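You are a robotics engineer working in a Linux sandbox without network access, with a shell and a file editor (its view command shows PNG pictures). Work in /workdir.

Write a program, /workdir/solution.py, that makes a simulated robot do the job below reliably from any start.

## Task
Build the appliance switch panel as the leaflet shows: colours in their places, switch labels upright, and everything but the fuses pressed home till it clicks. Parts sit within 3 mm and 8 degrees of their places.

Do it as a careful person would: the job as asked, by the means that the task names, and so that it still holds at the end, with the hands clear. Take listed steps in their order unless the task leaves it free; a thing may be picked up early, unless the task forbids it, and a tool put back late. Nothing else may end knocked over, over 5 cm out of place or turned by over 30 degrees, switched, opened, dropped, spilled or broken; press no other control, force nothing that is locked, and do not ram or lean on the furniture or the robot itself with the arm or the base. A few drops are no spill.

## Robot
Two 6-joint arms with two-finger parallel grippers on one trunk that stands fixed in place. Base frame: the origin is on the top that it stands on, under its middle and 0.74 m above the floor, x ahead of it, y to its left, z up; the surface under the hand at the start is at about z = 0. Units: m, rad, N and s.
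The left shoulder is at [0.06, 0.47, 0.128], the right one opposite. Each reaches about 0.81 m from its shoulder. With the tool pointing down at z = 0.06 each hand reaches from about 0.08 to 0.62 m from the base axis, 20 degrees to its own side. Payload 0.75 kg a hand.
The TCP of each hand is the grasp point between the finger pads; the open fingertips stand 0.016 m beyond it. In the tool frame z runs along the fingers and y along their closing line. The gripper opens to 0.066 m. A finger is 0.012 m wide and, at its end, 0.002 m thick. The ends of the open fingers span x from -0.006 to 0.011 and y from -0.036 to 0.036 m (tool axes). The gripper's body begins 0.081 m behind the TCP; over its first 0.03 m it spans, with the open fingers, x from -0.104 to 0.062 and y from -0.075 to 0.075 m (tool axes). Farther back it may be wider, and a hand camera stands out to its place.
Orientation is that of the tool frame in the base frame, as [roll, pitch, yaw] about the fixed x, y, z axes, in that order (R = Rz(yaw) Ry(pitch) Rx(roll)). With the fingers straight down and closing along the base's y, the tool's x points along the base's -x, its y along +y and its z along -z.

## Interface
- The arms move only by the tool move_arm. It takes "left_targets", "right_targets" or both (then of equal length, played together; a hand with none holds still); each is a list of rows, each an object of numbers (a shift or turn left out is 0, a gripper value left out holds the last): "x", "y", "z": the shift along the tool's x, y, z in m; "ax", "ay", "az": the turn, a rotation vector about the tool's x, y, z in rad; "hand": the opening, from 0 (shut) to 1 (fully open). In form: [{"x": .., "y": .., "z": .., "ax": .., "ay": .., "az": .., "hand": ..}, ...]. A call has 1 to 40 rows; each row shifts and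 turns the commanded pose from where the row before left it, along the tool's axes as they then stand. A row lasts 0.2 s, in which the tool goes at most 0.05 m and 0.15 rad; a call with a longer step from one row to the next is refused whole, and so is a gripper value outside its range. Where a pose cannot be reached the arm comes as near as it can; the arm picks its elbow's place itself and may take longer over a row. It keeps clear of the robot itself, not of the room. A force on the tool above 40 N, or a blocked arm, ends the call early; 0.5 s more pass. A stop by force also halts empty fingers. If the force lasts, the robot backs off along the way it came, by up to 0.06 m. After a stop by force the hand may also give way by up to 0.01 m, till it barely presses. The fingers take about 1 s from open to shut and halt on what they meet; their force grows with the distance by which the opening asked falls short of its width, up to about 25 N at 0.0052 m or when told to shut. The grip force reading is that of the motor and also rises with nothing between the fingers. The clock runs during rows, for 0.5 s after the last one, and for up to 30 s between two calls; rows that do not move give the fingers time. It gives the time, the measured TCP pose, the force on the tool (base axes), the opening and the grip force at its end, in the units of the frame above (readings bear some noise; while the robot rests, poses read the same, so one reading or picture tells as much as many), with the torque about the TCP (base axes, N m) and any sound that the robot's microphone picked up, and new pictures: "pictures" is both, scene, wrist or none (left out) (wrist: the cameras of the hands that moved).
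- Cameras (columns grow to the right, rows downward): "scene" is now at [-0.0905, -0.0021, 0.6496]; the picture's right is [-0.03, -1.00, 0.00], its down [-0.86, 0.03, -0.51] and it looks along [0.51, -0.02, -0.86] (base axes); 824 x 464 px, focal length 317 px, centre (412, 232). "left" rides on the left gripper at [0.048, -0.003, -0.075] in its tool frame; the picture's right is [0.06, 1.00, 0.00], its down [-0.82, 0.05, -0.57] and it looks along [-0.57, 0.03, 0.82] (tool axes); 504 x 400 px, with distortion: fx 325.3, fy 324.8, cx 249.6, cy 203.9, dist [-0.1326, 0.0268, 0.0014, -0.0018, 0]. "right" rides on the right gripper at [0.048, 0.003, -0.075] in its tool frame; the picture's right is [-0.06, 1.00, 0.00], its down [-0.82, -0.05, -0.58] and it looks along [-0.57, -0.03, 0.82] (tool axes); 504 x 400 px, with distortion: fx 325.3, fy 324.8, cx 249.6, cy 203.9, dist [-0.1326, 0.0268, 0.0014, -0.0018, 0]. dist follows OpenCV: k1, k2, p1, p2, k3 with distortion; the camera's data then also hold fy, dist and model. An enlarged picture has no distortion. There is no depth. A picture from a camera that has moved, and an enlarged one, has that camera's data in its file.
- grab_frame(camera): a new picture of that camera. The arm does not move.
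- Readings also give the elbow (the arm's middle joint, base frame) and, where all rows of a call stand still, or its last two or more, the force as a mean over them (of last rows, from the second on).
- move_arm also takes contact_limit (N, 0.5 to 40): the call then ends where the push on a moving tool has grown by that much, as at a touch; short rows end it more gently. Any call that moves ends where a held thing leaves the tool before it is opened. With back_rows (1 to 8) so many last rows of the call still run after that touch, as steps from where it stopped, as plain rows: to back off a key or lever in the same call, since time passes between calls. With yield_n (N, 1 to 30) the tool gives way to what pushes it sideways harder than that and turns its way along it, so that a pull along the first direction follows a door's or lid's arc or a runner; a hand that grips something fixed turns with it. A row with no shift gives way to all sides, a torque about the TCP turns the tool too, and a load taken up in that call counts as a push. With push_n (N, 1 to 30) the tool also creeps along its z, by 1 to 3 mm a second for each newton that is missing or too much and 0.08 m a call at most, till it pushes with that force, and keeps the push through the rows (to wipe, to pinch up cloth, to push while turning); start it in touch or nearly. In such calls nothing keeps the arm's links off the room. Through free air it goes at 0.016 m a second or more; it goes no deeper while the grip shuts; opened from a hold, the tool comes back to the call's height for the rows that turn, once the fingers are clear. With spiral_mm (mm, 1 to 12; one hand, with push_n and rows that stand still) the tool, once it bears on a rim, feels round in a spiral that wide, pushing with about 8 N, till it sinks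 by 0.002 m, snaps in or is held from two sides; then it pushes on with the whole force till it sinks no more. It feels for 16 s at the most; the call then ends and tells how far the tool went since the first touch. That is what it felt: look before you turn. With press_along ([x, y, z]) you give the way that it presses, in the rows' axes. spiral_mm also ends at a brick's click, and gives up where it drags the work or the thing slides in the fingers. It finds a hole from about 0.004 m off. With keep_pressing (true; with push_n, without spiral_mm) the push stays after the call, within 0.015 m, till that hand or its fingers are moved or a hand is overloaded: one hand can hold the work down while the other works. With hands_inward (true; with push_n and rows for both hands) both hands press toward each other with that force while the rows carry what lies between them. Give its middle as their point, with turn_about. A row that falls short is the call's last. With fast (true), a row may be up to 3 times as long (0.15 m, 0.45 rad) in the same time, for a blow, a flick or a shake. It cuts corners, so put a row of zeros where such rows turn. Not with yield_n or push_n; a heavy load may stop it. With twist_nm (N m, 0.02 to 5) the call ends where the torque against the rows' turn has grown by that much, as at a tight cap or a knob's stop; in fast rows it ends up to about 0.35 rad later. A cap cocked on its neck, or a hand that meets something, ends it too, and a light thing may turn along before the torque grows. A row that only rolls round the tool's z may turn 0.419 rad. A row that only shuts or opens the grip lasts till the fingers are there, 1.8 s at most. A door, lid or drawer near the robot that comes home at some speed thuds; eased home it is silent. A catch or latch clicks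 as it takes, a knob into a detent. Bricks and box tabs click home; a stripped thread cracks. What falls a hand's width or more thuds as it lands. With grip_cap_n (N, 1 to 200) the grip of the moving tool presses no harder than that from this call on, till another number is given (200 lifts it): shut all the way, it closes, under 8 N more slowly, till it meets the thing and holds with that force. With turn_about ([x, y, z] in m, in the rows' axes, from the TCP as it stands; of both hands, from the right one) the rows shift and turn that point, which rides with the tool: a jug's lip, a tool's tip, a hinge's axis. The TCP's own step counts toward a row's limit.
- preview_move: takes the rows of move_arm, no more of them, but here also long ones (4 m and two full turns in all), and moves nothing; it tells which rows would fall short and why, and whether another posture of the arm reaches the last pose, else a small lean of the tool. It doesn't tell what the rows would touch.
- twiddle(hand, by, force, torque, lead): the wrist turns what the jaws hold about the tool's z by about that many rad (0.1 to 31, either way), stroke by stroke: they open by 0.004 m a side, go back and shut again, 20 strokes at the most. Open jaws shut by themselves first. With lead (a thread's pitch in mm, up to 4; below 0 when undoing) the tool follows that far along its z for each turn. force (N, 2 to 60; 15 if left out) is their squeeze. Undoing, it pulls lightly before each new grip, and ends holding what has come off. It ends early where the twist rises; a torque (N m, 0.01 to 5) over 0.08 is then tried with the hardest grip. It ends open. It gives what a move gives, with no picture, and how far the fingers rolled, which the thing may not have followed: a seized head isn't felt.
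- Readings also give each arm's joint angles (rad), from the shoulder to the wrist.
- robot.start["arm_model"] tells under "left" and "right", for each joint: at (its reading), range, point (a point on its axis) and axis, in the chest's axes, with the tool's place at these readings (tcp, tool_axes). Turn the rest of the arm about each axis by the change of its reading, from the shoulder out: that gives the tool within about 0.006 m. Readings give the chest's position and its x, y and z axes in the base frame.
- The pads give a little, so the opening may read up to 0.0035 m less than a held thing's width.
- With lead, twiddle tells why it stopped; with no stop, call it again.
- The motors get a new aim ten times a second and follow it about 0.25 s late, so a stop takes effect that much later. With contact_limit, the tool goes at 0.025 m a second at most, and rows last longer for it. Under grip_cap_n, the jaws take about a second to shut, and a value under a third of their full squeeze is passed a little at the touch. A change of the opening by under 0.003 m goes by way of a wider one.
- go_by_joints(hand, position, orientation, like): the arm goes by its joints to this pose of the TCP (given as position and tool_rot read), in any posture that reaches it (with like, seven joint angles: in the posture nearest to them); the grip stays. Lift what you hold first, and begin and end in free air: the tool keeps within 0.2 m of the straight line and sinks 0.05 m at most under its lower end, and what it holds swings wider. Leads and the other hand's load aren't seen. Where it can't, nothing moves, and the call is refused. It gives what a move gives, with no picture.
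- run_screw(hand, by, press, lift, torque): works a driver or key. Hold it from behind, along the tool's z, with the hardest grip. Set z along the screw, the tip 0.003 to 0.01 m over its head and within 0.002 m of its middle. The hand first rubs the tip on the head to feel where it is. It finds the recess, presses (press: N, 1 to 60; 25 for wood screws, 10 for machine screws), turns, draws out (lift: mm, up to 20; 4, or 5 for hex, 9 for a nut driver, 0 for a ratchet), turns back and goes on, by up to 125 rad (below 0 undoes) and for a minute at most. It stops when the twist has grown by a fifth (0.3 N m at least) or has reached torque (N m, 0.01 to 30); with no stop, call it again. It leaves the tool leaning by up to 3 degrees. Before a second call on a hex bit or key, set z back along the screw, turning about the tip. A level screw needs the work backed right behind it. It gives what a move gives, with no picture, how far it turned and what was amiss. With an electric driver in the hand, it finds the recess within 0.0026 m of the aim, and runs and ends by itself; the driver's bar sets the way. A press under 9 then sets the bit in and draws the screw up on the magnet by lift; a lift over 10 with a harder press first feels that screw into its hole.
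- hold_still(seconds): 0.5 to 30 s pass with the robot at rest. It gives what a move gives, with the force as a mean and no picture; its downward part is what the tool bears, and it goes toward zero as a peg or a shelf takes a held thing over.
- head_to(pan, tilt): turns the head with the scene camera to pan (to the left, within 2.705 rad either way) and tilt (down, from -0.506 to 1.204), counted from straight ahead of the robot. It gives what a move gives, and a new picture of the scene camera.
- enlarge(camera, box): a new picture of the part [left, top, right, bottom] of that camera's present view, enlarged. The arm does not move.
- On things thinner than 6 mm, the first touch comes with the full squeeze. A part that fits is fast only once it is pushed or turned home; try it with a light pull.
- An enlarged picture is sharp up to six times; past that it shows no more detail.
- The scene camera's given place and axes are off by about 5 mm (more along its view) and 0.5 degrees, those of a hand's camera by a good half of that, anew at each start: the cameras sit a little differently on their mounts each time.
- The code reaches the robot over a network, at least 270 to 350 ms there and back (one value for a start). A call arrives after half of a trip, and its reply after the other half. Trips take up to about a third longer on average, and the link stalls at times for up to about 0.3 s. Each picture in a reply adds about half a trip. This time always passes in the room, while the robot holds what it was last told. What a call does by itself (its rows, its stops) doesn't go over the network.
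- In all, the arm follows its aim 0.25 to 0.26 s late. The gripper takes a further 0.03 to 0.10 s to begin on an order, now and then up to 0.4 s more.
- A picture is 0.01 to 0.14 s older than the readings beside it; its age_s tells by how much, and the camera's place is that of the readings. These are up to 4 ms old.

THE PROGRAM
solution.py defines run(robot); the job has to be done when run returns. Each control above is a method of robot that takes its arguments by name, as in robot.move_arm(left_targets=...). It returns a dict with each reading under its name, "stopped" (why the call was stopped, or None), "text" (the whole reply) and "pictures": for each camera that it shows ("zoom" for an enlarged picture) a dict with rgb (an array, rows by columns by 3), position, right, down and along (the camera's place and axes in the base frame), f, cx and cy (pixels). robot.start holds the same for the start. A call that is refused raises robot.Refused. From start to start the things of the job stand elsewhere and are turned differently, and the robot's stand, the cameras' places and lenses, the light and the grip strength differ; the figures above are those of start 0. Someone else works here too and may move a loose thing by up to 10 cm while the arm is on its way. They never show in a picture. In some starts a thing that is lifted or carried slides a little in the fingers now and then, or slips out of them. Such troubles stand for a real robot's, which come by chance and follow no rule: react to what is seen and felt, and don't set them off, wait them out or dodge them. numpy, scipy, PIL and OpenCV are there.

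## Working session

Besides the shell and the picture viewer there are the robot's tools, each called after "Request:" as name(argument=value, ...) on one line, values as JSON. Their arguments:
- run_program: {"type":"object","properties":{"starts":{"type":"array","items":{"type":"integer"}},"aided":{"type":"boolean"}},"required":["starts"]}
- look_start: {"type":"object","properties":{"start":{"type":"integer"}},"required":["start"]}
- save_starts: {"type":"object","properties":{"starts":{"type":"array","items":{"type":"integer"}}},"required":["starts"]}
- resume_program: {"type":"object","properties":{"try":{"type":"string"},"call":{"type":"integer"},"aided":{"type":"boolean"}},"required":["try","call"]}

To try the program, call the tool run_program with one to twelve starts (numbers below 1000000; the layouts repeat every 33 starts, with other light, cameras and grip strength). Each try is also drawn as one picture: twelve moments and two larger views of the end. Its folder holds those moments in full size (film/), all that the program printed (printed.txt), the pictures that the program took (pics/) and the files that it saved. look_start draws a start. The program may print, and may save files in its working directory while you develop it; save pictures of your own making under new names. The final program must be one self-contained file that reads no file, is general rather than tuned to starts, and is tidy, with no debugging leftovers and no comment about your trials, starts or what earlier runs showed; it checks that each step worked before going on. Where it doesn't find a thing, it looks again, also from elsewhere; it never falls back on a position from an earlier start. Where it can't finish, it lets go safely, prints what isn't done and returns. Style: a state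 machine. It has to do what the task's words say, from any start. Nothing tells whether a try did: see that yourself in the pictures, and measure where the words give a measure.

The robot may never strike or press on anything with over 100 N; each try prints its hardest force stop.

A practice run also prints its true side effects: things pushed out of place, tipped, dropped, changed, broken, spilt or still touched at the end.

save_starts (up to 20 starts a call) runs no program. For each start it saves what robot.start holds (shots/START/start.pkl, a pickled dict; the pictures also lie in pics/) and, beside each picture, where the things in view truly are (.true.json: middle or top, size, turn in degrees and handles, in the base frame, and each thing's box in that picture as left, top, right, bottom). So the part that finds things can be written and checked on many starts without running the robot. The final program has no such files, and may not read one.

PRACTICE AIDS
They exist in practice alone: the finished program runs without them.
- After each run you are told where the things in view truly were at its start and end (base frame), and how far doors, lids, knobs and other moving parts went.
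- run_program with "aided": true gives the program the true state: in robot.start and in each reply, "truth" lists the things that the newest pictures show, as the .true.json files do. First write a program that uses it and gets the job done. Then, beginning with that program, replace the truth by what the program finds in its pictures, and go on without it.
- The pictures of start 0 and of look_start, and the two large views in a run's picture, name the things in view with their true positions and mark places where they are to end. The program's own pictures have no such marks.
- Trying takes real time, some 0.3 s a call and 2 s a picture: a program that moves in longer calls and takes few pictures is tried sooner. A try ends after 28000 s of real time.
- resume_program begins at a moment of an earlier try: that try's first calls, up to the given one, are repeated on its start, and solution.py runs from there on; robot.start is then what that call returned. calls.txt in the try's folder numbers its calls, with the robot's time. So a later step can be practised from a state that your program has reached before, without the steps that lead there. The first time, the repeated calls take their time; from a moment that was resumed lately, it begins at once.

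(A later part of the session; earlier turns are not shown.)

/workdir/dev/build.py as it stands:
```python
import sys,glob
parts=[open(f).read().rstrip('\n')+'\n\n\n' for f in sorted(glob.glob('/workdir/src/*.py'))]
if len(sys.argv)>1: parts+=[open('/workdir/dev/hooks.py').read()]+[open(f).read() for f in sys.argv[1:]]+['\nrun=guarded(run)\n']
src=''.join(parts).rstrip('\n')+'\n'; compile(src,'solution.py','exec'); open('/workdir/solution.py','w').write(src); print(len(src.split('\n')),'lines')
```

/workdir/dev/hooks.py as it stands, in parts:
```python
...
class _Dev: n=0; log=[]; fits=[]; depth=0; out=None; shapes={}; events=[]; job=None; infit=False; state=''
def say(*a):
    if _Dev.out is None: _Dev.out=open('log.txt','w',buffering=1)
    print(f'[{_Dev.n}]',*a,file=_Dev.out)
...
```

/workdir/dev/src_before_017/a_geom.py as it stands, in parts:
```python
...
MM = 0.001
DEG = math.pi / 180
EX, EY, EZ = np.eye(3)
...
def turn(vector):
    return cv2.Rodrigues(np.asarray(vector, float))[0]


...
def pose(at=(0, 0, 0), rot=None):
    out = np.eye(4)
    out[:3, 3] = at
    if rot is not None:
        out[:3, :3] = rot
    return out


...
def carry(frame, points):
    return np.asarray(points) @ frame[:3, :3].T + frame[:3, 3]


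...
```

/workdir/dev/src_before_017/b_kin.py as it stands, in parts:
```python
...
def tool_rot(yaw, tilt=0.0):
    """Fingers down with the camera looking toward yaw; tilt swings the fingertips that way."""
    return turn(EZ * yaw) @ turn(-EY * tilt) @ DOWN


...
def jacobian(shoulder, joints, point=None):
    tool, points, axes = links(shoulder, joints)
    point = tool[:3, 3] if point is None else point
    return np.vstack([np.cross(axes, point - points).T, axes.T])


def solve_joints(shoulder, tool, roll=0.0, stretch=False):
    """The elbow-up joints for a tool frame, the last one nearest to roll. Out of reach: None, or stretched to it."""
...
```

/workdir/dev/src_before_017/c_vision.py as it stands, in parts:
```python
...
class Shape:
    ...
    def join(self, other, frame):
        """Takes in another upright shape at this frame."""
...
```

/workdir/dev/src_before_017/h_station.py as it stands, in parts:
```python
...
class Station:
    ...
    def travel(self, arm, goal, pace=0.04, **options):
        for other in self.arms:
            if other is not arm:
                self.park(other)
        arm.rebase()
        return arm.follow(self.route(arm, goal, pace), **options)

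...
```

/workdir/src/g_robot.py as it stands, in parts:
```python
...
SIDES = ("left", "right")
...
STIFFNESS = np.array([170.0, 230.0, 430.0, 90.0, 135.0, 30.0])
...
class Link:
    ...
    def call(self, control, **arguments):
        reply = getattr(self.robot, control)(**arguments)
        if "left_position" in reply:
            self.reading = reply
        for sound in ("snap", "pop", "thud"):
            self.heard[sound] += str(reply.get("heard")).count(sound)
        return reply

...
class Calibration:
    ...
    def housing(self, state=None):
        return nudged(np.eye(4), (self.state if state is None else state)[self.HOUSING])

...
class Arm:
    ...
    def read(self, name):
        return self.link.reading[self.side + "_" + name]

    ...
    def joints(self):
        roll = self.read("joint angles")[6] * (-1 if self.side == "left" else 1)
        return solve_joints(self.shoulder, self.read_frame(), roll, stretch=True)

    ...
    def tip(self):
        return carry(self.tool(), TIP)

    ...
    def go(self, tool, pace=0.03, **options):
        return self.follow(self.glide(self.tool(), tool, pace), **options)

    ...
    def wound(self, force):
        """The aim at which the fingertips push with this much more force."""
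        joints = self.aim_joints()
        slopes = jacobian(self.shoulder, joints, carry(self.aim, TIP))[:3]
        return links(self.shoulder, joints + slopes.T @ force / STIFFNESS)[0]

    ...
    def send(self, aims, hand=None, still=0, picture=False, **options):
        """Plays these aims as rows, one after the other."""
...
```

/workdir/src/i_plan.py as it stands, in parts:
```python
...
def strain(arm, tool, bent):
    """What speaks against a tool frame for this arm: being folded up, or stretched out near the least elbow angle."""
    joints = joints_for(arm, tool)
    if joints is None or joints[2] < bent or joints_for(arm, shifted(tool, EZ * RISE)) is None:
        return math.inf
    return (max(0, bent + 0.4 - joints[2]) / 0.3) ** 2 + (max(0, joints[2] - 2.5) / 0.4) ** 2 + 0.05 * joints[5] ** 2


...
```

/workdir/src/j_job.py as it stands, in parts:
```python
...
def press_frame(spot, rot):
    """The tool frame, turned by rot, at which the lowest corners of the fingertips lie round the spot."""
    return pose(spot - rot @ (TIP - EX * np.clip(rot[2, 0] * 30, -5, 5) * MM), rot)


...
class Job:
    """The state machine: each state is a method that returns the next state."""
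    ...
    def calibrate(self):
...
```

```bash
cd /workdir && cat > dev/cp5.py <<'E'
exec(open('/workdir/dev/vt.py').read())
np.set_printoptions(linewidth=200,suppress=True,precision=1,formatter={'float':lambda v:'%5.1f'%v})
# joint changes over calls in which the arm's aim did not change
for d in sorted(glob.glob('/workdir/runs/017*')):
    L=[x for x in pickle.load(open(d+'/log.pkl','rb')) if 'left_position' in x]; out=d.split('start')[1]
    for s in SIDES:
        sh=np.array([.06,.47 if s=='left' else -.47,.128]); idle=[]; work=[]; prev=None; quiet=0
        for c in L:
            T=pose(c[s+'_position'],Rotation.from_euler('xyz',c[s+'_tool_rot']).as_matrix()); q=solve_joints(sh,T,stretch=True)
            rows=c['kw'].get(s+'_targets'); moved=(rows and any(abs(r.get(k,0))>0 for r in rows for k in('x','y','z','ax','ay','az'))) or c['kw'].get('hand')==s
            quiet=0 if moved else quiet+1
            if prev is not None and quiet: (work if rows else idle if quiet>3 else []).append(np.abs(q-prev)*1e3)
            prev=q
        idle=np.array(idle); work=np.array(work)
        out+=' | %s idle %d: %.2f  work %d: %.2f (%s)'%(s[0],len(idle),(idle[:,4]>1.5).mean(),len(work),(work[:,4]>1.5).mean(),' '.join('%.1f'%v for v in work.mean(0)))
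    print(out)
E
python3 dev/cp5.py
```

```text
1 | l idle 823: 0.01  work 17: 0.65 (0.6 1.1 1.9 4.4 2.7 4.0) | r idle 84: 0.07  work 126: 0.50 (0.6 1.3 2.5 1.5 2.6 1.5)
12 | l idle 692: 0.06  work 145: 0.59 (0.5 1.9 2.6 1.5 2.5 1.6) | r idle 981: 0.04  work 108: 0.56 (0.7 1.3 2.3 1.5 2.4 1.5)
14 | l idle 364: 0.05  work 74: 0.55 (0.4 1.1 3.0 1.4 2.9 1.5) | r idle 455: 0.02  work 52: 0.50 (0.6 0.9 3.1 2.2 3.1 2.2)
16 | l idle 901: 0.01  work 26: 0.54 (0.4 1.1 2.7 1.5 3.0 2.3) | r idle 138: 0.03  work 140: 0.63 (0.7 1.1 2.6 1.5 3.1 1.4)
17 | l idle 488: 0.03  work 90: 0.50 (0.6 1.0 3.0 1.7 3.3 1.8) | r idle 584: 0.03  work 66: 0.47 (0.5 0.9 1.8 1.5 2.1 1.6)
18 | l idle 452: 0.05  work 79: 0.65 (0.5 1.0 3.0 1.5 3.2 1.9) | r idle 521: 0.02  work 73: 0.48 (0.6 1.1 2.2 1.8 2.5 1.7)
19 | l idle 510: 0.01  work 17: 0.35 (0.5 1.1 1.6 2.7 1.5 1.9) | r idle 96: 0.04  work 84: 0.50 (0.5 1.3 2.0 1.9 2.3 2.0)
2 | l idle 208: 0.03  work 128: 0.53 (0.6 1.1 2.4 1.4 2.9 1.5) | r idle 845: 0.01  work 32: 0.72 (0.5 0.9 2.6 1.9 2.7 1.6)
5 | l idle 911: 0.01  work 25: 0.60 (0.4 1.3 2.5 2.0 3.3 3.0) | r idle 134: 0.05  work 135: 0.53 (0.6 1.0 2.3 1.9 2.6 1.9)
7 | l idle 276: 0.03  work 48: 0.56 (0.5 1.2 2.9 2.0 3.1 2.0) | r idle 259: 0.08  work 43: 0.44 (0.5 1.0 2.0 1.8 2.4 1.5)
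8 | l idle 964: 0.01  work 19: 0.58 (0.5 2.1 2.6 1.7 3.3 1.8) | r idle 103: 0.02  work 143: 0.52 (0.6 1.1 2.3 1.5 2.7 1.9)
9 | l idle 755: 0.00  work 51: 0.49 (0.4 0.9 2.2 2.0 2.6 2.0) | r idle 260: 0.00  work 117: 0.48 (0.4 1.2 2.6 1.4 2.7 1.5)
```

```bash
cd /workdir && cat > dev/cp6.py <<'E'
exec(open('/workdir/dev/vt.py').read())
import collections
np.set_printoptions(linewidth=200,suppress=True,precision=1,formatter={'float':lambda v:'%5.1f'%v})
B=collections.defaultdict(list); shown=0
for d in sorted(glob.glob('/workdir/runs/017*')):
    L=[x for x in pickle.load(open(d+'/log.pkl','rb')) if 'left_position' in x]
    for s in SIDES:
        sh=np.array([.06,.47 if s=='left' else -.47,.128]); prev=None; t0=0; seq=[]
        for c in L:
            T=pose(c[s+'_position'],Rotation.from_euler('xyz',c[s+'_tool_rot']).as_matrix()); q=solve_joints(sh,T,stretch=True)
            rows=c['kw'].get(s+'_targets'); moved=(rows and any(abs(r.get(k,0))>0 for r in rows for k in('x','y','z','ax','ay','az'))) or c['kw'].get('hand')==s
            if moved:
                if len(seq)>12 and shown<8 and seq[4][0]<14: shown+=1; print(' '.join('%.1fs:%.1f/%.1f'%(t,(v[4]-seq[-1][1][4])*1e3,(v[2]-seq[-1][1][2])*1e3) for t,v in seq[:10]))
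                t0=c['time']; seq=[]
            elif prev is not None: B[min(int(np.log2(max(pt-t0,0)+1)*2),12)].append(np.abs(q-prev)*1e3)
            seq.append((c['time']-t0,q)); prev=q; pt=c['time']
for k in sorted(B): a=np.array(B[k]); print('%.1f s'%(2**(k/2)-1),len(a),a.mean(0),(a[:,4]>1.5).mean().round(2))
E
python3 dev/cp6.py; grep -n "" runs/017_start7/calls.txt | sed -n 666,676p | cut -c1-150
```

```text
0.0s:1.8/9.9 2.2s:2.3/6.2 5.8s:1.6/4.4 10.6s:0.2/3.5 13.5s:0.2/2.3 20.1s:0.4/1.1 22.2s:0.3/0.7 24.3s:0.3/0.7 25.3s:0.3/0.4 26.9s:-0.0/0.7
0.0s:-2.4/-7.9 7.8s:-0.7/-2.7 10.0s:-0.7/-2.0 12.1s:-0.2/-1.6 13.2s:-0.3/-1.9 14.8s:-0.2/-1.7 17.1s:0.2/-1.4 24.7s:0.2/-0.2 27.3s:0.9/-0.6 29.2s:0.9/-0.3
0.0 s 1813 [  0.8   1.5   2.7   1.5   2.6   1.7] 0.54
0.4 s 11 [  0.4   0.8   1.9   0.3   1.0   0.5] 0.18
1.0 s 266 [  0.6   1.3   2.6   2.1   2.9   1.8] 0.54
1.8 s 8 [  0.5   0.8   1.9   0.5   1.0   1.3] 0.38
3.0 s 12 [  0.7   1.0   1.1   0.7   1.0   1.0] 0.42
4.7 s 17 [  0.6   0.8   1.1   0.5   0.8   0.5] 0.29
7.0 s 133 [  0.5   1.3   0.8   0.3   0.6   0.7] 0.08
10.3 s 246 [  0.4   0.8   0.5   0.2   0.5   0.5] 0.05
15.0 s 509 [  0.3   0.6   0.4   0.1   0.5   0.4] 0.06
21.6 s 585 [  0.3   0.5   0.4   0.1   0.5   0.3] 0.06
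31.0 s 955 [  0.2   0.4   0.3   0.1   0.4   0.3] 0.06
44.3 s 1080 [  0.2   0.3   0.3   0.1   0.4   0.2] 0.06
63.0 s 8646 [  0.0   0.0   0.0   0.0   0.0   0.0] 0.01
666:666 1510.0 s move_arm
667:667 1512.3 s move_arm
668:668 1513.6 s move_arm
669:669 1514.9 s move_arm
670:670 1516.2 s move_arm
671:671 1517.6 s move_arm
672:672 1518.9 s move_arm
673:673 1520.1 s move_arm
674:674 1521.2 s move_arm
675:675 1522.6 s move_arm
676:676 1524.3 s move_arm
```

```bash
cd /workdir
cat > dev/x9.py <<'E'
def run(robot):
    J=Job(robot); _Dev.job=J; S=J.station; L=J.link; _Dev.state='x'
    J.calibrate(); P=S.housing()
    def seq(name,arm,acts):
        out=[]; q0=arm.joints(); p0=arm.tip()
        for a in acts:
            a(); q=(arm.joints()-q0)*1e3; out.append('%.1f,%.1f,%.1f'%(q[2],q[3],q[4]))
        say('##',name,' '.join(out),'F',np.array(arm.read('contact_force')).round())
    hold=lambda:L.call('hold_still',seconds=0.5)
    for arm,y in ((S.arms[1],-30),(S.arms[1],30),(S.arms[0],30)):
        spot=carry(P,np.array([0,y,0])*MM); yaw=math.atan2(*(spot-arm.shoulder)[1::-1])
        t=min(range(0,41,5),key=lambda t:strain(arm,press_frame(spot+EZ*.04,tool_rot(yaw,t*DEG)),.85)+((t-5)/24)**2); rot=tool_rot(yaw,t*DEG)
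        if not np.isfinite(strain(arm,press_frame(spot+EZ*.04,rot),.85)): continue
        say('## arm',arm.side,y,'tilt',t); up=press_frame(spot+EZ*.04,rot)
        S.travel(arm,up,hand=1*MM,still=1); seq('air hold',arm,[hold]*12)
        seq('air still',arm,[lambda:arm.send([],still=1)]*6)
        seq('air 1N',arm,[lambda:arm.send([arm.wound(-EZ)],still=1)]*8+[hold]*4)
        arm.go(press_frame(spot+EZ*.012,rot),.01,still=1); seq('air2 still',arm,[lambda:arm.send([],still=1)]*8)
        for mode in range(3):
            arm.go(press_frame(spot+EZ*3*MM,rot),.003,free=False,still=1); seq('near hold',arm,[hold]*5); rest=arm.aim
            if mode==0: seq('1N steps',arm,[lambda:arm.send([arm.wound(-EZ)],still=1)]*14+[hold]*5)
            if mode==1: seq('smooth',arm,[lambda:arm.send([arm.wound(-EZ*k*.4) for k in range(1,36)])]+[hold]*6)
            if mode==2: seq('step',arm,[lambda:arm.send([arm.wound(-EZ*6)])]+[hold]*6+[lambda:arm.send([arm.wound(-EZ*8)])]+[hold]*6)
            seq('unload',arm,[lambda:arm.send([rest])]+[hold]*4)
            arm.go(press_frame(spot+EZ*.012,rot),.006,free=False,still=1)
E
python3 dev/build.py dev/x9.py
```

```text
2286 lines
```

Request:
run_program(starts=[7,16])

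```text
start 7: the program ran to its end; ended at 634 s after 378 calls; force stops 0; side effects: none; picture: runs/018_start7/film.png
truly, at the start (base frame, m): brown fuse middle [0.318, -0.496, 0.019], turned -178.0 degrees; black fuse middle [0.557, -0.298, 0.019], turned 167.0 degrees; brown fuse middle [0.259, -0.385, 0.019], turned -31.0 degrees; red fuse middle [0.392, -0.179, 0.019], turned -90.0 degrees; fuse yoke middle [0.365, 0.235, 0.018], turned -90.0 degrees; fuse cover middle [0.141, -0.047, 0.007], turned -87.0 degrees; switch yoke middle [0.285, 0.235, 0.018], turned -90.0 degrees; switch cover middle [0.09, -0.307, 0.007], turned 58.0 degrees; orange oven switch middle [0.577, 0.234, 0.02], turned -114.0 degrees; orange fuse barrel middle [0.286, 0.448, 0.021], turned 35.0 degrees; fuse cap middle [0.317, -0.123, 0.01], turned 14.0 degrees; blue fridge switch middle [0.49, 0.308, 0.02], turned 60.0 degrees; blue fuse barrel middle [0.113, 0.341, 0.021], turned -159.0 degrees; fuse cap middle [0.257, -0.464, 0.01], turned -3.0 degrees; green washer switch middle [0.227, 0.094, 0.02], turned 69.0 degrees; green fuse barrel middle [0.453, 0.407, 0.021], turned 40.0 degrees
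truly, at the end (base frame, m): brown fuse middle [0.318, -0.496, 0.019], turned -178.0 degrees; black fuse middle [0.557, -0.298, 0.019], turned 167.0 degrees; brown fuse middle [0.259, -0.385, 0.019], turned -31.0 degrees; red fuse middle [0.392, -0.179, 0.019], turned -90.0 degrees; fuse yoke middle [0.365, 0.235, 0.018], turned -90.0 degrees; fuse cover middle [0.141, -0.047, 0.007], turned -87.0 degrees; switch yoke middle [0.285, 0.235, 0.018], turned -90.0 degrees; switch cover middle [0.09, -0.307, 0.007], turned 58.0 degrees; orange oven switch middle [0.577, 0.234, 0.02], turned -114.0 degrees; orange fuse barrel middle [0.286, 0.448, 0.021], turned 35.0 degrees; fuse cap middle [0.317, -0.123, 0.01], turned 14.0 degrees; blue fridge switch middle [0.49, 0.308, 0.02], turned 60.0 degrees; blue fuse barrel middle [0.113, 0.341, 0.021], turned -159.0 degrees; fuse cap middle [0.257, -0.464, 0.01], turned -3.0 degrees; green washer switch middle [0.227, 0.094, 0.02], turned 69.0 degrees; green fuse barrel middle [0.453, 0.407, 0.021], turned 40.0 degrees

start 16: the program ran to its end; ended at 661 s after 379 calls; force stops 0; side effects: none; picture: runs/018_start16/film.png
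truly, at the start (base frame, m): brown fuse middle [0.388, -0.404, 0.019], turned -95.0 degrees; black fuse middle [0.44, -0.177, 0.019], turned -66.0 degrees; brown fuse middle [0.489, -0.187, 0.019], turned -69.0 degrees; red fuse middle [0.549, -0.195, 0.019], turned 117.0 degrees; fuse yoke middle [0.365, 0.135, 0.018], turned -90.0 degrees; fuse cover middle [0.34, -0.57, 0.007], turned -25.0 degrees; switch yoke middle [0.285, 0.135, 0.018], turned -90.0 degrees; switch cover middle [0.176, -0.296, 0.007], turned 143.0 degrees; orange oven switch middle [0.197, 0.318, 0.02], turned 145.0 degrees; orange fuse barrel middle [0.522, 0.159, 0.021], turned 157.0 degrees; fuse cap middle [0.331, -0.468, 0.01], turned 24.0 degrees; blue fridge switch middle [0.451, -0.106, 0.02], turned 35.0 degrees; blue fuse barrel middle [0.279, 0.4, 0.021], turned -172.0 degrees; fuse cap middle [0.305, -0.239, 0.01], turned 45.0 degrees; green washer switch middle [0.452, -0.049, 0.02], turned -131.0 degrees; green fuse barrel middle [0.587, 0.186, 0.021], turned -18.0 degrees
truly, at the end (base frame, m): brown fuse middle [0.388, -0.404, 0.019], turned -95.0 degrees; black fuse middle [0.44, -0.177, 0.019], turned -66.0 degrees; brown fuse middle [0.489, -0.187, 0.019], turned -69.0 degrees; red fuse middle [0.549, -0.195, 0.019], turned 117.0 degrees; fuse yoke middle [0.365, 0.135, 0.018], turned -90.0 degrees; fuse cover middle [0.34, -0.57, 0.007], turned -25.0 degrees; switch yoke middle [0.285, 0.135, 0.018], turned -90.0 degrees; switch cover middle [0.176, -0.296, 0.007], turned 143.0 degrees; orange oven switch middle [0.197, 0.318, 0.02], turned 145.0 degrees; orange fuse barrel middle [0.522, 0.159, 0.021], turned 157.0 degrees; fuse cap middle [0.331, -0.468, 0.01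], turned 24.0 degrees; blue fridge switch middle [0.451, -0.106, 0.02], turned 35.0 degrees; blue fuse barrel middle [0.279, 0.4, 0.021], turned -172.0 degrees; fuse cap middle [0.305, -0.239, 0.01], turned 45.0 degrees; green washer switch middle [0.452, -0.049, 0.02], turned -131.0 degrees; green fuse barrel middle [0.587, 0.186, 0.021], turned -18.0 degrees
```

```bash
cd /workdir && grep -h '##' runs/018_start7/log.txt | sed 's/^\[[0-9]*\] ## //' | head -36 | cut -c1-290
```

```text
arm right -30 tilt 10
air hold 0.4,-0.1,0.7 2.2,-0.1,-0.8 3.9,-0.0,-2.3 4.4,-0.1,-2.2 5.0,-0.2,-3.0 3.8,-0.3,-1.3 5.3,-0.3,-2.5 6.4,-0.3,-3.5 6.9,-0.3,-4.1 3.7,-0.4,-0.9 5.0,-0.4,-1.8 5.4,-0.4,-2.4 F [-0. -1.  0.]
air still 0.2,-0.0,-0.3 1.3,-0.0,-0.9 1.5,-0.0,-1.2 1.7,-0.0,-1.5 -0.7,1.2,1.4 -0.5,1.2,1.1 F [-0. -1. -0.]
air 1N 1.2,-0.0,-3.2 -0.1,2.4,2.5 0.1,2.4,2.2 1.8,0.6,-1.0 -0.7,0.5,1.7 -0.3,4.5,2.4 0.9,4.6,1.3 3.0,3.9,5.6 1.4,3.9,6.5 0.6,3.9,6.8 -0.3,3.9,7.2 -1.1,3.9,7.5 F [-3. -3.  1.]
air2 still 2.1,0.0,-1.7 1.2,-0.1,0.8 2.3,-0.1,-0.2 3.5,-0.1,-1.1 1.9,-0.2,0.7 2.8,-0.2,-0.1 3.1,-0.2,-0.7 4.2,-0.2,-1.3 F [0. 0. 1.]
near hold -0.1,-0.0,1.2 -0.5,-0.2,1.6 1.1,-0.4,0.1 1.1,0.1,0.1 1.1,0.1,0.1 F [-1. -1.  6.]
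1N steps 0.2,-0.0,-0.3 3.8,0.2,-5.0 3.7,0.2,-4.7 3.8,0.2,-5.0 3.7,0.2,-4.7 3.8,0.2,-5.0 4.0,-2.2,-5.2 2.6,0.1,-3.4 2.6,0.1,-3.4 2.6,0.1,-3.4 2.6,0.1,-3.4 2.7,-2.3,-3.6 2.7,-2.3,-3.6 2.6,0.1,-3.4 2.6,0.1,-3.4 2.6,0.1,-3.4 2.6,0.1,-3.4 2.6,0.1,-3.4 2.6,0.1,-3.4 F [-3. -3. 19.]
unload -0.2,0.0,0.3 -0.2,0.0,0.3 -0.2,0.0,0.3 -0.2,0.0,0.3 -0.2,0.0,0.3 F [-5. -5.  7.]
near hold 1.1,-0.0,-0.5 1.5,-0.9,-0.7 2.7,-0.9,-1.2 2.7,-0.9,-0.8 3.5,-1.0,-1.1 F [2. 2. 0.]
smooth 10.9,-4.6,-6.1 10.9,-4.6,-6.1 8.4,-2.3,-2.8 8.4,-2.3,-2.8 8.4,-2.3,-2.8 8.4,-2.3,-2.8 8.4,-2.3,-2.8 F [1. 1. 8.]
unload 2.5,-0.9,-3.2 3.8,0.0,-5.7 5.1,2.5,-6.1 5.9,2.0,-6.4 6.2,2.0,-6.6 F [ 3.  3. -0.]
near hold 0.0,0.0,0.0 0.0,0.0,0.0 0.0,0.0,0.0 0.0,0.0,0.0 0.0,0.0,0.0 F [-0. -1.  8.]
step 3.0,0.1,-3.4 3.0,0.1,-3.4 3.0,0.1,-3.4 3.0,0.1,-3.4 3.0,0.1,-3.4 3.0,0.1,-3.4 3.0,0.1,-3.4 9.1,0.4,-11.3 9.6,0.4,-11.5 9.6,0.4,-11.5 9.6,0.4,-11.5 9.5,1.6,-11.4 9.5,1.6,-11.4 9.5,1.6,-11.4 F [-0. -2. 20.]
unload -3.1,-0.1,3.6 -3.1,-0.1,3.6 -3.1,-0.1,3.6 -5.6,-0.2,6.8 -5.6,-0.2,6.8 F [-2. -2.  4.]
arm right 30 tilt 20
air hold 2.7,-0.2,-2.7 5.8,-0.3,-3.5 5.1,-0.4,-3.3 6.6,-0.5,-4.5 7.0,-0.4,-5.2 5.1,-0.1,-2.8 7.0,-0.4,-4.3 7.6,-0.4,-5.2 7.2,-0.5,-5.4 4.8,-0.6,-2.6 5.5,-0.6,-3.4 7.0,-0.4,-4.5 F [-0. -2.  1.]
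air still 0.4,-0.0,-0.6 0.6,-0.0,-0.9 -1.7,-1.9,1.9 -2.0,-1.9,1.9 -1.3,-2.0,1.2 -0.5,-1.9,0.7 F [-1. -1. -0.]
air 1N 4.7,0.4,-7.4 8.9,-2.8,-9.0 7.1,-0.8,-2.9 9.6,-0.9,-4.9 14.5,1.5,-6.8 11.4,3.2,-3.8 12.8,1.0,-3.6 12.6,1.0,-4.0 11.9,-2.3,-3.9 13.4,-2.3,-5.1 11.3,-2.1,-2.4 12.3,-2.0,-3.2 F [-1. -2.  1.]
air2 still 0.6,0.0,-0.2 0.7,-0.0,-0.1 1.1,0.0,-0.1 3.7,0.1,-3.1 3.5,0.1,-2.8 2.9,0.3,-1.9 2.7,0.3,-1.7 2.7,0.2,-1.3 F [ 2.  2. -0.]
near hold -0.6,-0.2,1.6 0.3,-0.4,0.8 -1.3,-0.5,3.0 -1.3,-0.5,3.0 -1.3,-0.5,3.0 F [-1. -2.  5.]
1N steps 0.2,-0.0,-0.3 0.6,0.0,-0.2 0.7,0.0,-0.5 0.5,2.9,-0.1 0.6,2.9,-0.4 2.9,-2.7,-3.8 2.9,-2.7,-3.8 3.4,-2.7,-4.0 3.4,-2.7,-4.0 3.4,-2.7,-4.0 3.4,-2.7,-4.0 3.3,0.1,-3.9 3.3,0.1,-3.9 3.3,-0.9,-3.9 3.3,0.1,-3.9 3.3,0.1,-3.9 3.3,0.1,-3.9 3.3,0.1,-3.9 3.3,0.1,-3.9 F [-1. -2. 16.]
unload -3.3,-0.1,3.9 -2.7,-2.9,3.6 -5.3,-3.0,7.0 -5.6,-2.9,7.1 -6.1,-2.9,7.3 F [-2. -4.  4.]
near hold -1.6,-1.6,2.1 -1.4,-1.6,1.9 -0.6,-1.7,0.9 -0.3,-1.7,0.4 -0.3,-1.7,0.4 F [0. 0. 9.]
smooth -2.5,-1.0,3.3 -3.1,-1.1,3.6 -5.7,-1.2,7.0 -5.7,-1.2,7.0 -5.7,-1.2,7.0 -5.7,-1.2,7.0 -5.7,-1.2,7.0 F [-2. -4. 16.]
unload 1.7,-2.3,-2.0 1.7,-2.3,-2.0 1.7,-2.3,-2.0 1.7,-2.3,-2.0 1.7,-2.3,-2.0 F [-0. -3.  4.]
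near hold 2.8,-1.5,-2.6 3.9,-1.6,-3.1 4.3,-1.6,-3.2 5.9,-1.6,-4.1 6.0,-1.7,-3.9 F [ 2.  2. -0.]
step 10.8,0.6,-3.6 13.0,0.6,-5.5 14.5,0.8,-7.4 15.7,0.7,-8.3 14.3,0.6,-5.8 15.0,0.6,-6.3 18.1,0.5,-7.8 20.5,3.7,-8.9 20.5,3.7,-8.9 20.5,3.7,-8.9 20.5,3.7,-8.9 20.5,3.7,-8.9 23.1,3.3,-12.2 23.1,3.3,-12.2 F [0. 1. 8.]
unload -8.9,-2.4,6.8 -9.0,-1.2,4.3 -13.3,-0.1,7.5 -13.5,-0.0,6.3 -13.7,-1.8,6.0 F [-0. -1. -2.]
arm left 30 tilt 10
air hold 3.0,0.1,-2.7 2.2,-1.0,-1.2 2.7,-1.0,0.2 3.9,-1.0,-1.1 4.3,-1.0,-2.1 4.0,-1.0,-1.5 7.1,-0.9,-3.8 8.0,-0.9,-4.8 8.8,-0.9,-5.5 6.0,-1.3,-2.6 6.7,-1.3,-3.3 7.2,-1.3,-3.9 F [-1.  1.  1.]
air still 0.5,0.0,-0.4 0.1,0.1,-0.4 -2.3,0.1,2.4 -1.7,0.2,2.0 -1.3,0.2,1.4 -1.1,0.2,1.1 F [-0.  1.  1.]
air 1N 0.7,1.0,2.5 1.2,1.1,2.1 1.6,0.5,5.5 1.5,0.5,5.1 0.9,0.5,1.0 2.8,0.5,6.3 3.2,0.5,5.7 6.6,0.6,0.9 8.1,0.6,0.3 11.7,0.6,-2.3 10.7,0.4,-0.6 11.3,0.4,-1.3 F [1. 1. 2.]
air2 still 0.1,0.0,1.1 2.8,0.1,-0.8 4.1,0.1,-2.0 2.5,0.0,-0.0 3.6,0.0,-1.1 3.4,0.1,0.7 4.3,0.1,-0.0 5.1,0.1,-1.0 F [-1.  0.  1.]
near hold 0.0,0.0,0.0 1.2,-0.0,-1.6 1.2,-0.0,-1.6 1.7,-1.3,-1.8 1.7,-1.0,-1.8 F [ 0. -1.  6.]
1N steps 0.0,0.0,0.0 0.0,0.0,0.0 0.0,0.0,0.0 3.6,-0.1,-4.7 2.4,-2.9,-3.0 2.1,-2.5,-3.0 2.3,-2.5,-3.3 2.1,-2.5,-3.0 2.3,-2.5,-3.3 2.8,-2.5,-3.5 2.3,-2.5,-3.3 2.3,-2.5,-3.3 2.3,-2.5,-3.3 1.1,-2.5,-1.7 1.1,-2.5,-1.7 1.0,-2.9,-1.6 -1.4,-1.7,1.5 -1.4,-1.7,1.5 -1.4,-1.7,1.5 F [-1.  1. 15.]
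unload 0.0,2.9,-0.0 1.6,3.0,-1.7 1.6,3.0,-1.7 1.6,3.0,-1.7 4.0,2.9,-4.9 F [ 2. -3.  6.]
```

```bash
cd /workdir && python3 - <<'E'
import pickle,re
import numpy as np
L={x['n']:x for x in pickle.load(open('runs/018_start7/log.pkl','rb'))}
ns=[int(re.match(r'\[(\d+)',l)[1]) for l in open('runs/018_start7/log.txt') if 'air hold' in l or '1N steps' in l]
for n,k in ((ns[2],13),(ns[3],20)):
  for i in range(n-k+1,n+1):
    c=L[i]; print(i,c['time'],c['call'][:4],c['right_position'],c['right_tool_rot'],(np.array(c['right_joint angles'])*1000).round().astype(int).tolist(),c['right_contact_force'],c.get('right_mean force',''))
E
```

```text
146 298.9 move [0.3424, 0.0329, 0.1068] [-3.121, 0.349, -2.032] [1061, 574, 0, 1175, -5, 1044, -44] [0.7, 1.5, 2.5] 
147 300.2 hold [0.3421, 0.0329, 0.106] [-3.121, 0.349, -2.032] [1061, 574, 0, 1176, -5, 1042, -44] [0.3, 0.5, 1.9] [0.68, 0.82, 1.67]
148 301.6 hold [0.3418, 0.0324, 0.1051] [-3.121, 0.347, -2.032] [1061, 576, 0, 1178, -5, 1042, -44] [0.1, 0.9, 1.7] [0.56, 1.4, 1.74]
149 303.1 hold [0.3418, 0.0325, 0.1045] [-3.121, 0.346, -2.032] [1061, 576, 0, 1178, -5, 1042, -44] [-0.4, -1.2, 1.5] [-0.36, -0.86, 0.95]
150 304.5 hold [0.3417, 0.0324, 0.1042] [-3.121, 0.346, -2.032] [1061, 576, 0, 1178, -5, 1040, -44] [-0.9, -0.4, 0.4] [-0.13, -0.89, 0.82]
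151 305.9 hold [0.3418, 0.0324, 0.1039] [-3.121, 0.346, -2.032] [1061, 576, 0, 1180, -5, 1040, -44] [-0.4, -0.7, 1.3] [-0.65, -1.23, 0.96]
152 307.2 hold [0.3417, 0.0324, 0.1036] [-3.121, 0.344, -2.031] [1061, 578, 0, 1180, -5, 1040, -44] [-0.3, -0.4, -0.5] [-0.7, -0.9, 0.88]
153 308.6 hold [0.3414, 0.0324, 0.1032] [-3.121, 0.344, -2.031] [1061, 578, 0, 1180, -5, 1040, -44] [-0.2, -1.3, 0.2] [-0.63, -1.22, 1.44]
154 310.0 hold [0.3414, 0.0324, 0.1029] [-3.121, 0.344, -2.031] [1061, 578, 0, 1180, -5, 1040, -44] [-0.2, -1.1, 1.3] [-0.49, -1.39, 0.91]
155 311.3 hold [0.3413, 0.0326, 0.1027] [-3.121, 0.344, -2.031] [1061, 578, 0, 1180, -5, 1040, -44] [-1.1, -1.4, 0.8] [-0.44, -1.16, 1.0]
156 312.7 hold [0.3413, 0.0326, 0.1025] [-3.121, 0.342, -2.031] [1061, 579, 0, 1180, -5, 1040, -44] [-0.7, -1.1, 1.1] [-0.56, -1.11, 0.56]
157 314.0 hold [0.3413, 0.0326, 0.1022] [-3.121, 0.342, -2.031] [1063, 579, 0, 1180, -5, 1040, -44] [-0.9, -1.1, 0.0] [-0.82, -0.96, 0.65]
158 315.4 hold [0.3415, 0.0323, 0.102] [-3.121, 0.342, -2.031] [1063, 579, 0, 1180, -5, 1040, -44] [-0.5, -1.7, 1.1] [-0.61, -1.26, 0.66]
191 356.4 hold [0.3402, 0.0334, 0.0701] [-3.119, 0.351, -2.035] [1066, 602, 0, 1251, -10, 935, -33] [-0.8, -2.2, 5.1] [-0.84, -2.12, 5.09]
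192 357.7 move [0.3402, 0.0334, 0.07] [-3.119, 0.351, -2.035] [1066, 602, 0, 1251, -10, 935, -33] [0.1, 0.4, 8.4] 
193 358.9 move [0.3402, 0.0333, 0.0701] [-3.119, 0.351, -2.035] [1066, 602, 0, 1251, -10, 935, -33] [-2.3, -4.4, 3.0] 
194 360.2 move [0.3402, 0.0333, 0.07] [-3.119, 0.351, -2.035] [1066, 602, 0, 1251, -10, 935, -33] [-1.0, -1.1, 9.3] 
195 361.4 move [0.3402, 0.0333, 0.0701] [-3.121, 0.351, -2.035] [1066, 602, 0, 1251, -10, 935, -33] [-2.0, -4.1, 5.7] 
196 362.7 move [0.3402, 0.0333, 0.07] [-3.121, 0.351, -2.035] [1066, 602, 0, 1251, -10, 935, -33] [-0.6, -1.1, 13.3] 
197 364.0 move [0.3402, 0.0334, 0.07] [-3.117, 0.353, -2.035] [1066, 602, 0, 1251, -14, 935, -30] [0.0, 0.6, 10.9] 
198 365.3 move [0.3402, 0.0334, 0.07] [-3.117, 0.353, -2.035] [1066, 602, 0, 1253, -14, 935, -30] [-0.7, -3.6, 11.2] 
199 366.5 move [0.3402, 0.0333, 0.07] [-3.117, 0.353, -2.035] [1066, 602, 0, 1253, -12, 935, -31] [-0.3, -1.7, 16.2] 
200 367.8 move [0.3402, 0.0333, 0.07] [-3.117, 0.353, -2.035] [1066, 602, 0, 1253, -12, 934, -31] [-0.4, -1.3, 13.4] 
201 369.0 move [0.3402, 0.0333, 0.07] [-3.117, 0.353, -2.035] [1066, 602, 0, 1253, -12, 934, -30] [-0.1, 0.9, 17.5] 
202 370.3 move [0.3402, 0.0333, 0.07] [-3.117, 0.353, -2.035] [1066, 602, 0, 1255, -12, 934, -31] [-1.0, -1.8, 13.6] 
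203 371.5 move [0.3402, 0.0333, 0.07] [-3.119, 0.353, -2.035] [1066, 602, 0, 1253, -12, 934, -31] [-0.5, -1.4, 16.1] 
204 372.8 move [0.3402, 0.0333, 0.07] [-3.119, 0.353, -2.035] [1066, 602, 0, 1255, -12, 934, -31] [-1.0, -2.2, 16.7] 
205 374.0 move [0.3402, 0.0333, 0.07] [-3.119, 0.353, -2.037] [1066, 602, 0, 1253, -12, 934, -31] [-2.4, -2.1, 15.2] 
206 375.4 hold [0.3402, 0.0333, 0.07] [-3.119, 0.353, -2.035] [1066, 602, 0, 1253, -12, 934, -31] [-1.2, -2.3, 15.5] [-1.6, -2.43, 15.43]
207 376.7 hold [0.3402, 0.0333, 0.07] [-3.119, 0.353, -2.035] [1066, 602, 0, 1253, -12, 934, -31] [-1.5, -2.8, 16.1] [-1.64, -2.44, 16.02]
208 378.0 hold [0.3402, 0.0333, 0.07] [-3.119, 0.353, -2.035] [1066, 602, 0, 1253, -12, 934, -31] [-1.9, -2.5, 16.4] [-1.65, -1.82, 15.79]
209 379.4 hold [0.3402, 0.0333, 0.07] [-3.119, 0.353, -2.035] [1066, 602, 0, 1253, -12, 934, -31] [-1.9, -2.5, 17.2] [-1.39, -1.54, 16.19]
210 380.7 hold [0.3402, 0.0333, 0.07] [-3.119, 0.353, -2.035] [1066, 602, 0, 1253, -12, 934, -31] [-1.2, -2.3, 16.4] [-1.35, -1.91, 15.96]
```

```bash
cd /workdir && python3 - <<'E'
import pickle,re
import numpy as np
def show(run,a,b):
  L={x['n']:x for x in pickle.load(open(f'runs/{run}/log.pkl','rb'))}
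  for i in range(a,b+1):
    c=L[i]; r=c['kw'].get('right_targets',[{}])[0]
    print(i,c['call'][:4],(np.array(c['right_position'])*1e3).round(1).tolist(),(np.array(c['right_joint angles'])*1000).round().astype(int).tolist(),c['right_contact_force'],c['right_moment'],[round(r.get(k,0)*1e3,1) for k in('x','y','z','ax','ay','az')])
show('017_start7',667,674)
ns=[int(re.match(r'\[(\d+)',l)[1]) for l in open('runs/018_start7/log.txt') if 'air 1N' in l]
show('018_start7',ns[1]-12,ns[1])
E
```

```text
667 move [379.0, -10.2, 114.2] [960, 560, 0, 1157, 16, 1155, -143] [1.4, 1.6, 2.3] [-0.1, 0.09, 0.02] [3.2, 0.4, 4.4, -0.8, 6.1, 0.2]
668 move [378.6, -10.5, 113.0] [960, 562, 0, 1157, 16, 1157, -143] [-3.4, -4.1, 3.3] [0.1, -0.03, 0.01] [0.7, 0.1, 1.5, -0.5, 3.6, 0.0]
669 move [378.6, -10.5, 113.0] [960, 564, 0, 1155, 16, 1159, -143] [-0.4, 0.2, 3.8] [-0.05, 0.05, -0.04] [0.7, 0.1, 1.5, -0.5, 3.6, 0.0]
670 move [378.9, -10.0, 112.9] [960, 564, 0, 1155, 16, 1155, -143] [0.2, -0.8, 5.8] [-0.13, 0.13, 0.01] [0.7, 0.1, 1.5, -0.5, 3.6, 0.0]
671 move [378.6, -10.4, 112.7] [960, 565, 0, 1154, 16, 1162, -143] [-2.2, -3.7, 5.9] [0.04, -0.06, 0.04] [0.7, 0.1, 1.5, -0.5, 3.6, 0.0]
672 move [379.5, -9.2, 112.4] [960, 565, 0, 1155, 16, 1154, -143] [2.8, 2.5, 10.3] [-0.12, 0.1, 0.04] [0.7, 0.1, 1.5, -0.5, 3.6, 0.0]
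673 move [379.1, -9.8, 111.4] [960, 565, 0, 1155, 16, 1155, -143] [-0.6, -1.0, 8.7] [-0.04, 0.01, 0.02] [0.7, 0.1, 1.5, -0.5, 3.6, 0.0]
674 move [378.7, -10.3, 111.7] [960, 567, 0, 1152, 16, 1162, -143] [-1.6, -4.8, 1.6] [0.13, -0.05, -0.01] [-3.1, -0.3, -6.6, 2.1, -15.4, -0.2]
164 move [341.4, 32.3, 101.1] [1063, 581, 0, 1180, -7, 1040, -44] [-0.6, -1.2, -0.1] [0.02, 0.01, -0.02] [0.0, 0.0, 0.0, 0.0, 0.0, 0.0]
165 move [341.3, 32.6, 99.5] [1063, 581, 0, 1185, -7, 1033, -44] [0.4, 1.4, 0.8] [-0.07, 0.05, 0.01] [1.0, 0.0, 1.6, -0.2, 3.9, -0.0]
166 move [341.5, 31.7, 99.1] [1063, 581, 0, 1187, -10, 1033, -44] [0.4, -0.7, 0.5] [0.1, -0.03, -0.01] [1.0, 0.0, 1.6, -0.2, 3.9, -0.0]
167 move [340.7, 31.3, 98.3] [1063, 581, 0, 1187, -7, 1038, -44] [-1.1, -2.9, -0.2] [0.07, -0.07, -0.01] [1.0, 0.0, 1.6, -0.2, 3.9, -0.0]
168 move [340.6, 31.0, 96.7] [1063, 583, 0, 1190, -7, 1035, -44] [0.4, 2.0, 2.3] [-0.12, 0.04, 0.0] [1.0, 0.0, 1.6, -0.2, 3.9, -0.0]
169 move [339.8, 30.4, 93.8] [1063, 586, 0, 1192, -5, 1035, -44] [-1.7, -3.0, -0.4] [0.08, -0.08, -0.03] [0.9, 0.0, 1.6, -0.2, 3.9, -0.0]
170 move [339.9, 30.5, 93.5] [1063, 588, 0, 1192, -5, 1035, -44] [-1.8, -0.8, 1.4] [-0.08, 0.01, -0.01] [0.9, 0.0, 1.6, -0.2, 3.9, -0.0]
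171 move [339.6, 30.0, 89.9] [1063, 593, 0, 1192, -5, 1038, -44] [-1.9, -3.3, -0.3] [0.08, -0.07, 0.02] [0.9, 0.0, 1.6, -0.2, 3.9, -0.0]
172 move [339.6, 30.1, 89.7] [1063, 593, 0, 1192, -3, 1037, -44] [0.6, 0.7, 3.3] [-0.12, 0.03, -0.05] [0.9, 0.0, 1.6, -0.2, 3.8, -0.0]
173 hold [340.0, 30.0, 89.1] [1063, 595, 0, 1192, -9, 1037, -42] [-0.7, -2.0, -0.2] [0.11, -0.06, 0.01] [0.0, 0.0, 0.0, 0.0, 0.0, 0.0]
174 hold [339.9, 29.9, 88.8] [1063, 595, 0, 1192, -9, 1037, -42] [-1.4, -1.3, -0.5] [0.03, 0.01, 0.02] [0.0, 0.0, 0.0, 0.0, 0.0, 0.0]
175 hold [339.8, 29.9, 88.6] [1063, 595, 0, 1192, -9, 1037, -42] [-1.5, -1.1, 0.6] [0.05, 0.0, -0.03] [0.0, 0.0, 0.0, 0.0, 0.0, 0.0]
176 hold [339.8, 29.8, 88.4] [1063, 595, 0, 1192, -9, 1038, -42] [-0.9, -1.6, 0.7] [0.06, 0.0, -0.01] [0.0, 0.0, 0.0, 0.0, 0.0, 0.0]
```

```bash
cd /workdir && cat > dev/cp7.py <<'E'
exec(open('/workdir/dev/vt.py').read())
import re
np.set_printoptions(linewidth=200,suppress=True,precision=1,formatter={'float':lambda v:'%5.1f'%v})
run=sys.argv[1]; L=pickle.load(open(f'/workdir/runs/{run}/log.pkl','rb')); s=sys.argv[2]; a,b=int(sys.argv[3]),int(sys.argv[4])
sh=np.array([.06,.47 if s=='left' else -.47,.128]); aim=None; ref=None
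for c in L:
    if s+'_position' not in c: continue
    T=pose(c[s+'_position'],Rotation.from_euler('xyz',c[s+'_tool_rot']).as_matrix())
    if aim is None: aim=T
    if c['call']=='go_by_joints' and c['kw']['hand']==s: aim=pose(c['kw']['position'],Rotation.from_euler('xyz',c['kw']['orientation']).as_matrix())
    if c['call']=='move_arm':
        for r in c['kw'].get(s+'_targets',()): aim=aim@pose([r.get(k,0) for k in 'xyz'],turn([r.get('a'+k,0) for k in 'xyz']))
    if a<=c['n']<=b:
        q=solve_joints(sh,T,stretch=True); qa=solve_joints(sh,aim,stretch=True)
        F=np.array(c.get(s+'_mean force') or c[s+'_contact_force']); tau=jacobian(sh,q).T@np.r_[F,c[s+'_moment']]
        qr=np.array(c[s+'_joint angles'])[[0,1,3,4,5,6]]; 
        if ref is None: ref=(qa.copy(),qr.copy())
        sg=np.array([1,1,1,1,1,1]) if s=='right' else np.array([-1,1,1,-1,1,-1])
        print(c['n'],c['call'][:1],'aim',(qa-ref[0])[:5]*1e3,'q',((qr-ref[1])*sg)[:5]*1e3,'tau/K',(tau/STIFFNESS)[:5]*1e3,'err',((qr-ref[1])*sg-tau/STIFFNESS-(qa-ref[0]))[:5]*1e3)
E
python3 dev/cp7.py 018_start7 right 190 212; python3 dev/cp7.py 018_start7 right 163 176
```

```text
190 h aim [  0.0   0.0   0.0   0.0   0.0] q [  0.0   0.0   0.0   0.0   0.0] tau/K [ -0.5 -10.9  -2.2   0.1   1.7] err [  0.5  10.9   2.2  -0.1  -1.7]
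191 h aim [  0.0   0.0   0.0   0.0   0.0] q [  0.0   0.0   0.0   0.0   0.0] tau/K [ -1.2 -11.7  -2.6  -0.4   1.3] err [  1.2  11.7   2.6   0.4  -1.3]
192 m aim [  0.0   2.5   0.8   0.0   0.6] q [  0.0   0.0   0.0   0.0   0.0] tau/K [  0.1 -20.1  -6.7   0.4  -3.1] err [ -0.1  17.6   5.8  -0.4   2.6]
193 m aim [  0.0   5.1   1.7   0.0   1.1] q [  0.0   0.0   0.0   0.0   0.0] tau/K [ -0.5  -6.5   0.5  -0.7   5.0] err [  0.5   1.4  -2.2   0.6  -6.1]
194 m aim [  0.0   7.6   2.5   0.0   1.6] q [  0.0   0.0   0.0   0.0   0.0] tau/K [  1.1 -22.0  -6.3  -0.3  -1.2] err [ -1.1  14.4   3.8   0.3  -0.5]
195 m aim [  0.0  10.1   3.4   0.1   2.2] q [  0.0   0.0   0.0   0.0   0.0] tau/K [ -0.9 -13.5  -2.1  -0.3   2.8] err [  0.9   3.4  -1.3   0.3  -5.0]
196 m aim [  0.0  12.6   4.2   0.1   2.7] q [  0.0   0.0   0.0   0.0   0.0] tau/K [ -0.0 -31.8  -9.6   0.3  -3.0] err [  0.0  19.2   5.4  -0.3   0.3]
197 m aim [  0.0  15.1   5.0   0.1   3.2] q [  0.0   0.0   0.0  -4.0   0.0] tau/K [  1.0 -26.8  -9.1   0.6  -5.3] err [ -1.0  11.7   4.0  -4.7   2.0]
198 m aim [  0.0  17.7   5.9   0.1   3.7] q [  0.0   0.0   2.0  -4.0   0.0] tau/K [ -3.7 -26.9  -7.0  -2.8  -0.5] err [  3.7   9.3   3.1  -1.3  -3.3]
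199 m aim [  0.0  20.2   6.7   0.1   4.3] q [  0.0   0.0   2.0  -2.0   0.0] tau/K [ -1.7 -38.9 -11.7  -1.9  -3.8] err [  1.7  18.7   7.0  -0.3  -0.4]
200 m aim [  0.0  22.7   7.5   0.1   4.8] q [  0.0   0.0   2.0  -2.0  -1.0] tau/K [ -0.9 -32.5  -9.9  -0.6  -3.8] err [  0.9   9.8   4.4  -1.5  -2.0]
201 m aim [  0.0  25.2   8.3   0.2   5.3] q [  0.0   0.0   2.0  -2.0  -1.0] tau/K [  1.7 -43.0 -14.4   0.6  -8.2] err [ -1.7  17.8   8.1  -2.8   2.0]
202 m aim [  0.0  27.7   9.2   0.2   5.8] q [  0.0   0.0   4.0  -2.0  -1.0] tau/K [  0.1 -33.8 -10.1  -0.7  -4.6] err [ -0.1   6.1   5.0  -1.5  -2.2]
203 m aim [  0.0  30.2  10.0   0.2   6.2] q [  0.0   0.0   2.0  -2.0  -1.0] tau/K [ -0.7 -39.5 -12.2  -0.9  -5.4] err [  0.6   9.3   4.2  -1.3  -1.8]
204 m aim [  0.0  32.7  10.8   0.2   6.7] q [  0.0   0.0   4.0  -2.0  -1.0] tau/K [ -0.7 -40.4 -11.9  -0.6  -3.9] err [  0.7   7.7   5.1  -1.6  -3.9]
205 m aim [  0.0  35.2  11.6   0.2   7.2] q [  0.0   0.0   2.0  -2.0  -1.0] tau/K [  3.4 -37.5 -10.9   2.1  -4.0] err [ -3.4   2.4   1.2  -4.3  -4.2]
206 h aim [  0.0  35.2  11.6   0.2   7.2] q [  0.0   0.0   2.0  -2.0  -1.0] tau/K [  0.6 -38.0 -11.0   0.6  -4.1] err [ -0.6   2.8   1.4  -2.8  -4.1]
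207 h aim [  0.0  35.2  11.6   0.2   7.2] q [  0.0   0.0   2.0  -2.0  -1.0] tau/K [  0.8 -39.5 -11.5   0.5  -4.3] err [ -0.8   4.3   1.9  -2.7  -3.9]
208 h aim [  0.0  35.2  11.6   0.2   7.2] q [  0.0   0.0   2.0  -2.0  -1.0] tau/K [  1.9 -39.1 -11.7   0.7  -5.0] err [ -1.9   3.9   2.1  -2.9  -3.2]
209 h aim [  0.0  35.2  11.6   0.2   7.2] q [  0.0   0.0   2.0  -2.0  -1.0] tau/K [  1.6 -40.0 -12.2   1.1  -5.5] err [ -1.6   4.8   2.6  -3.3  -2.7]
210 h aim [  0.0  35.2  11.6   0.2   7.2] q [  0.0   0.0   2.0  -2.0  -1.0] tau/K [  0.8 -39.2 -11.7   0.5  -4.6] err [ -0.9   4.0   2.1  -2.8  -3.5]
211 m aim [  0.0   0.0   0.0  -0.0  -0.0] q [  0.0   0.0   0.0  -2.0   0.0] tau/K [ -1.5  -1.9   1.8   0.2   5.0] err [  1.5   1.9  -1.8  -2.2  -5.0]
212 h aim [  0.0   0.0   0.0  -0.0  -0.0] q [  0.0   2.0   0.0  -4.0   2.0] tau/K [  0.9  -1.2   2.0   0.6   5.1] err [ -0.9   3.2  -2.0  -4.6  -3.1]
163 m aim [  0.0   0.0   0.0   0.0   0.0] q [  0.0   0.0   0.0   0.0   0.0] tau/K [ -0.6  -1.2   0.1   0.3   1.1] err [  0.6   1.2  -0.1  -0.3  -1.1]
164 m aim [  0.0   0.0   0.0   0.0   0.0] q [  0.0   0.0   0.0   0.0   0.0] tau/K [ -0.6   0.1   0.6  -0.0   1.4] err [  0.6  -0.1  -0.6   0.0  -1.4]
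165 m aim [  0.0   2.5   0.9   0.0   0.5] q [  0.0   0.0   5.0   0.0  -7.0] tau/K [  1.2  -1.8  -1.3   0.7  -1.7] err [ -1.2  -0.7   5.4  -0.7  -5.8]
166 m aim [  0.0   5.0   1.7   0.0   1.1] q [  0.0   0.0   7.0  -3.0  -7.0] tau/K [ -2.4  -1.6  -0.4  -1.1  -0.4] err [  2.4  -3.4   5.7  -2.0  -7.7]
167 m aim [  0.0   7.6   2.6   0.0   1.6] q [  0.0   0.0   7.0   0.0  -2.0] tau/K [ -1.6   0.5   1.7  -1.1   3.7] err [  1.6  -8.0   2.7   1.1  -7.3]
168 m aim [  0.0  10.1   3.4   0.0   2.1] q [  0.0   2.0  10.0   0.0  -5.0] tau/K [  2.1  -5.5  -2.8   0.9  -2.9] err [ -2.1  -2.6   9.3  -0.9  -4.2]
169 m aim [  0.0  12.6   4.3   0.0   2.6] q [  0.0   5.0  12.0   2.0  -5.0] tau/K [ -0.1   1.0   2.1  -0.2   4.2] err [  0.1  -8.6   5.6   2.2 -11.9]
170 m aim [  0.0  15.1   5.1   0.1   3.2] q [  0.0   7.0  12.0   2.0  -5.0] tau/K [  3.9  -2.9  -0.1   1.9   2.1] err [ -3.9  -5.2   7.0   0.0 -10.3]
171 m aim [  0.0  17.6   5.9   0.1   3.7] q [  0.0  12.0  12.0   2.0  -2.0] tau/K [  0.3   0.9   2.3  -0.2   4.7] err [ -0.3  -6.6   3.8   2.1 -10.4]
172 m aim [  0.0  20.1   6.8   0.1   4.2] q [  0.0  12.0  12.0   4.0  -3.0] tau/K [ -0.9  -7.9  -3.0  -0.6  -1.9] err [  0.9  -0.3   8.2   4.6  -5.2]
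173 h aim [  0.0  20.1   6.8   0.1   4.2] q [  0.0  14.0  12.0  -2.0  -3.0] tau/K [ -0.6  -3.6  -1.0  -0.4  -0.6] err [  0.6  -2.5   6.2  -1.7  -6.6]
174 h aim [  0.0  20.1   6.8   0.1   4.2] q [  0.0  14.0  12.0  -2.0  -3.0] tau/K [ -0.1  -0.5   0.9   0.1   2.6] err [  0.1  -5.6   4.3  -2.2  -9.8]
175 h aim [  0.0  20.1   6.8   0.1   4.2] q [  0.0  14.0  12.0  -2.0  -3.0] tau/K [  0.3  -1.3   0.7   0.6   2.3] err [ -0.3  -4.9   4.6  -2.7  -9.5]
176 h aim [  0.0  20.1   6.8   0.1   4.2] q [  0.0  14.0  12.0  -2.0  -2.0] tau/K [ -0.9  -1.1   0.5  -0.2   1.9] err [  0.9  -5.0   4.7  -1.9  -8.1]
```

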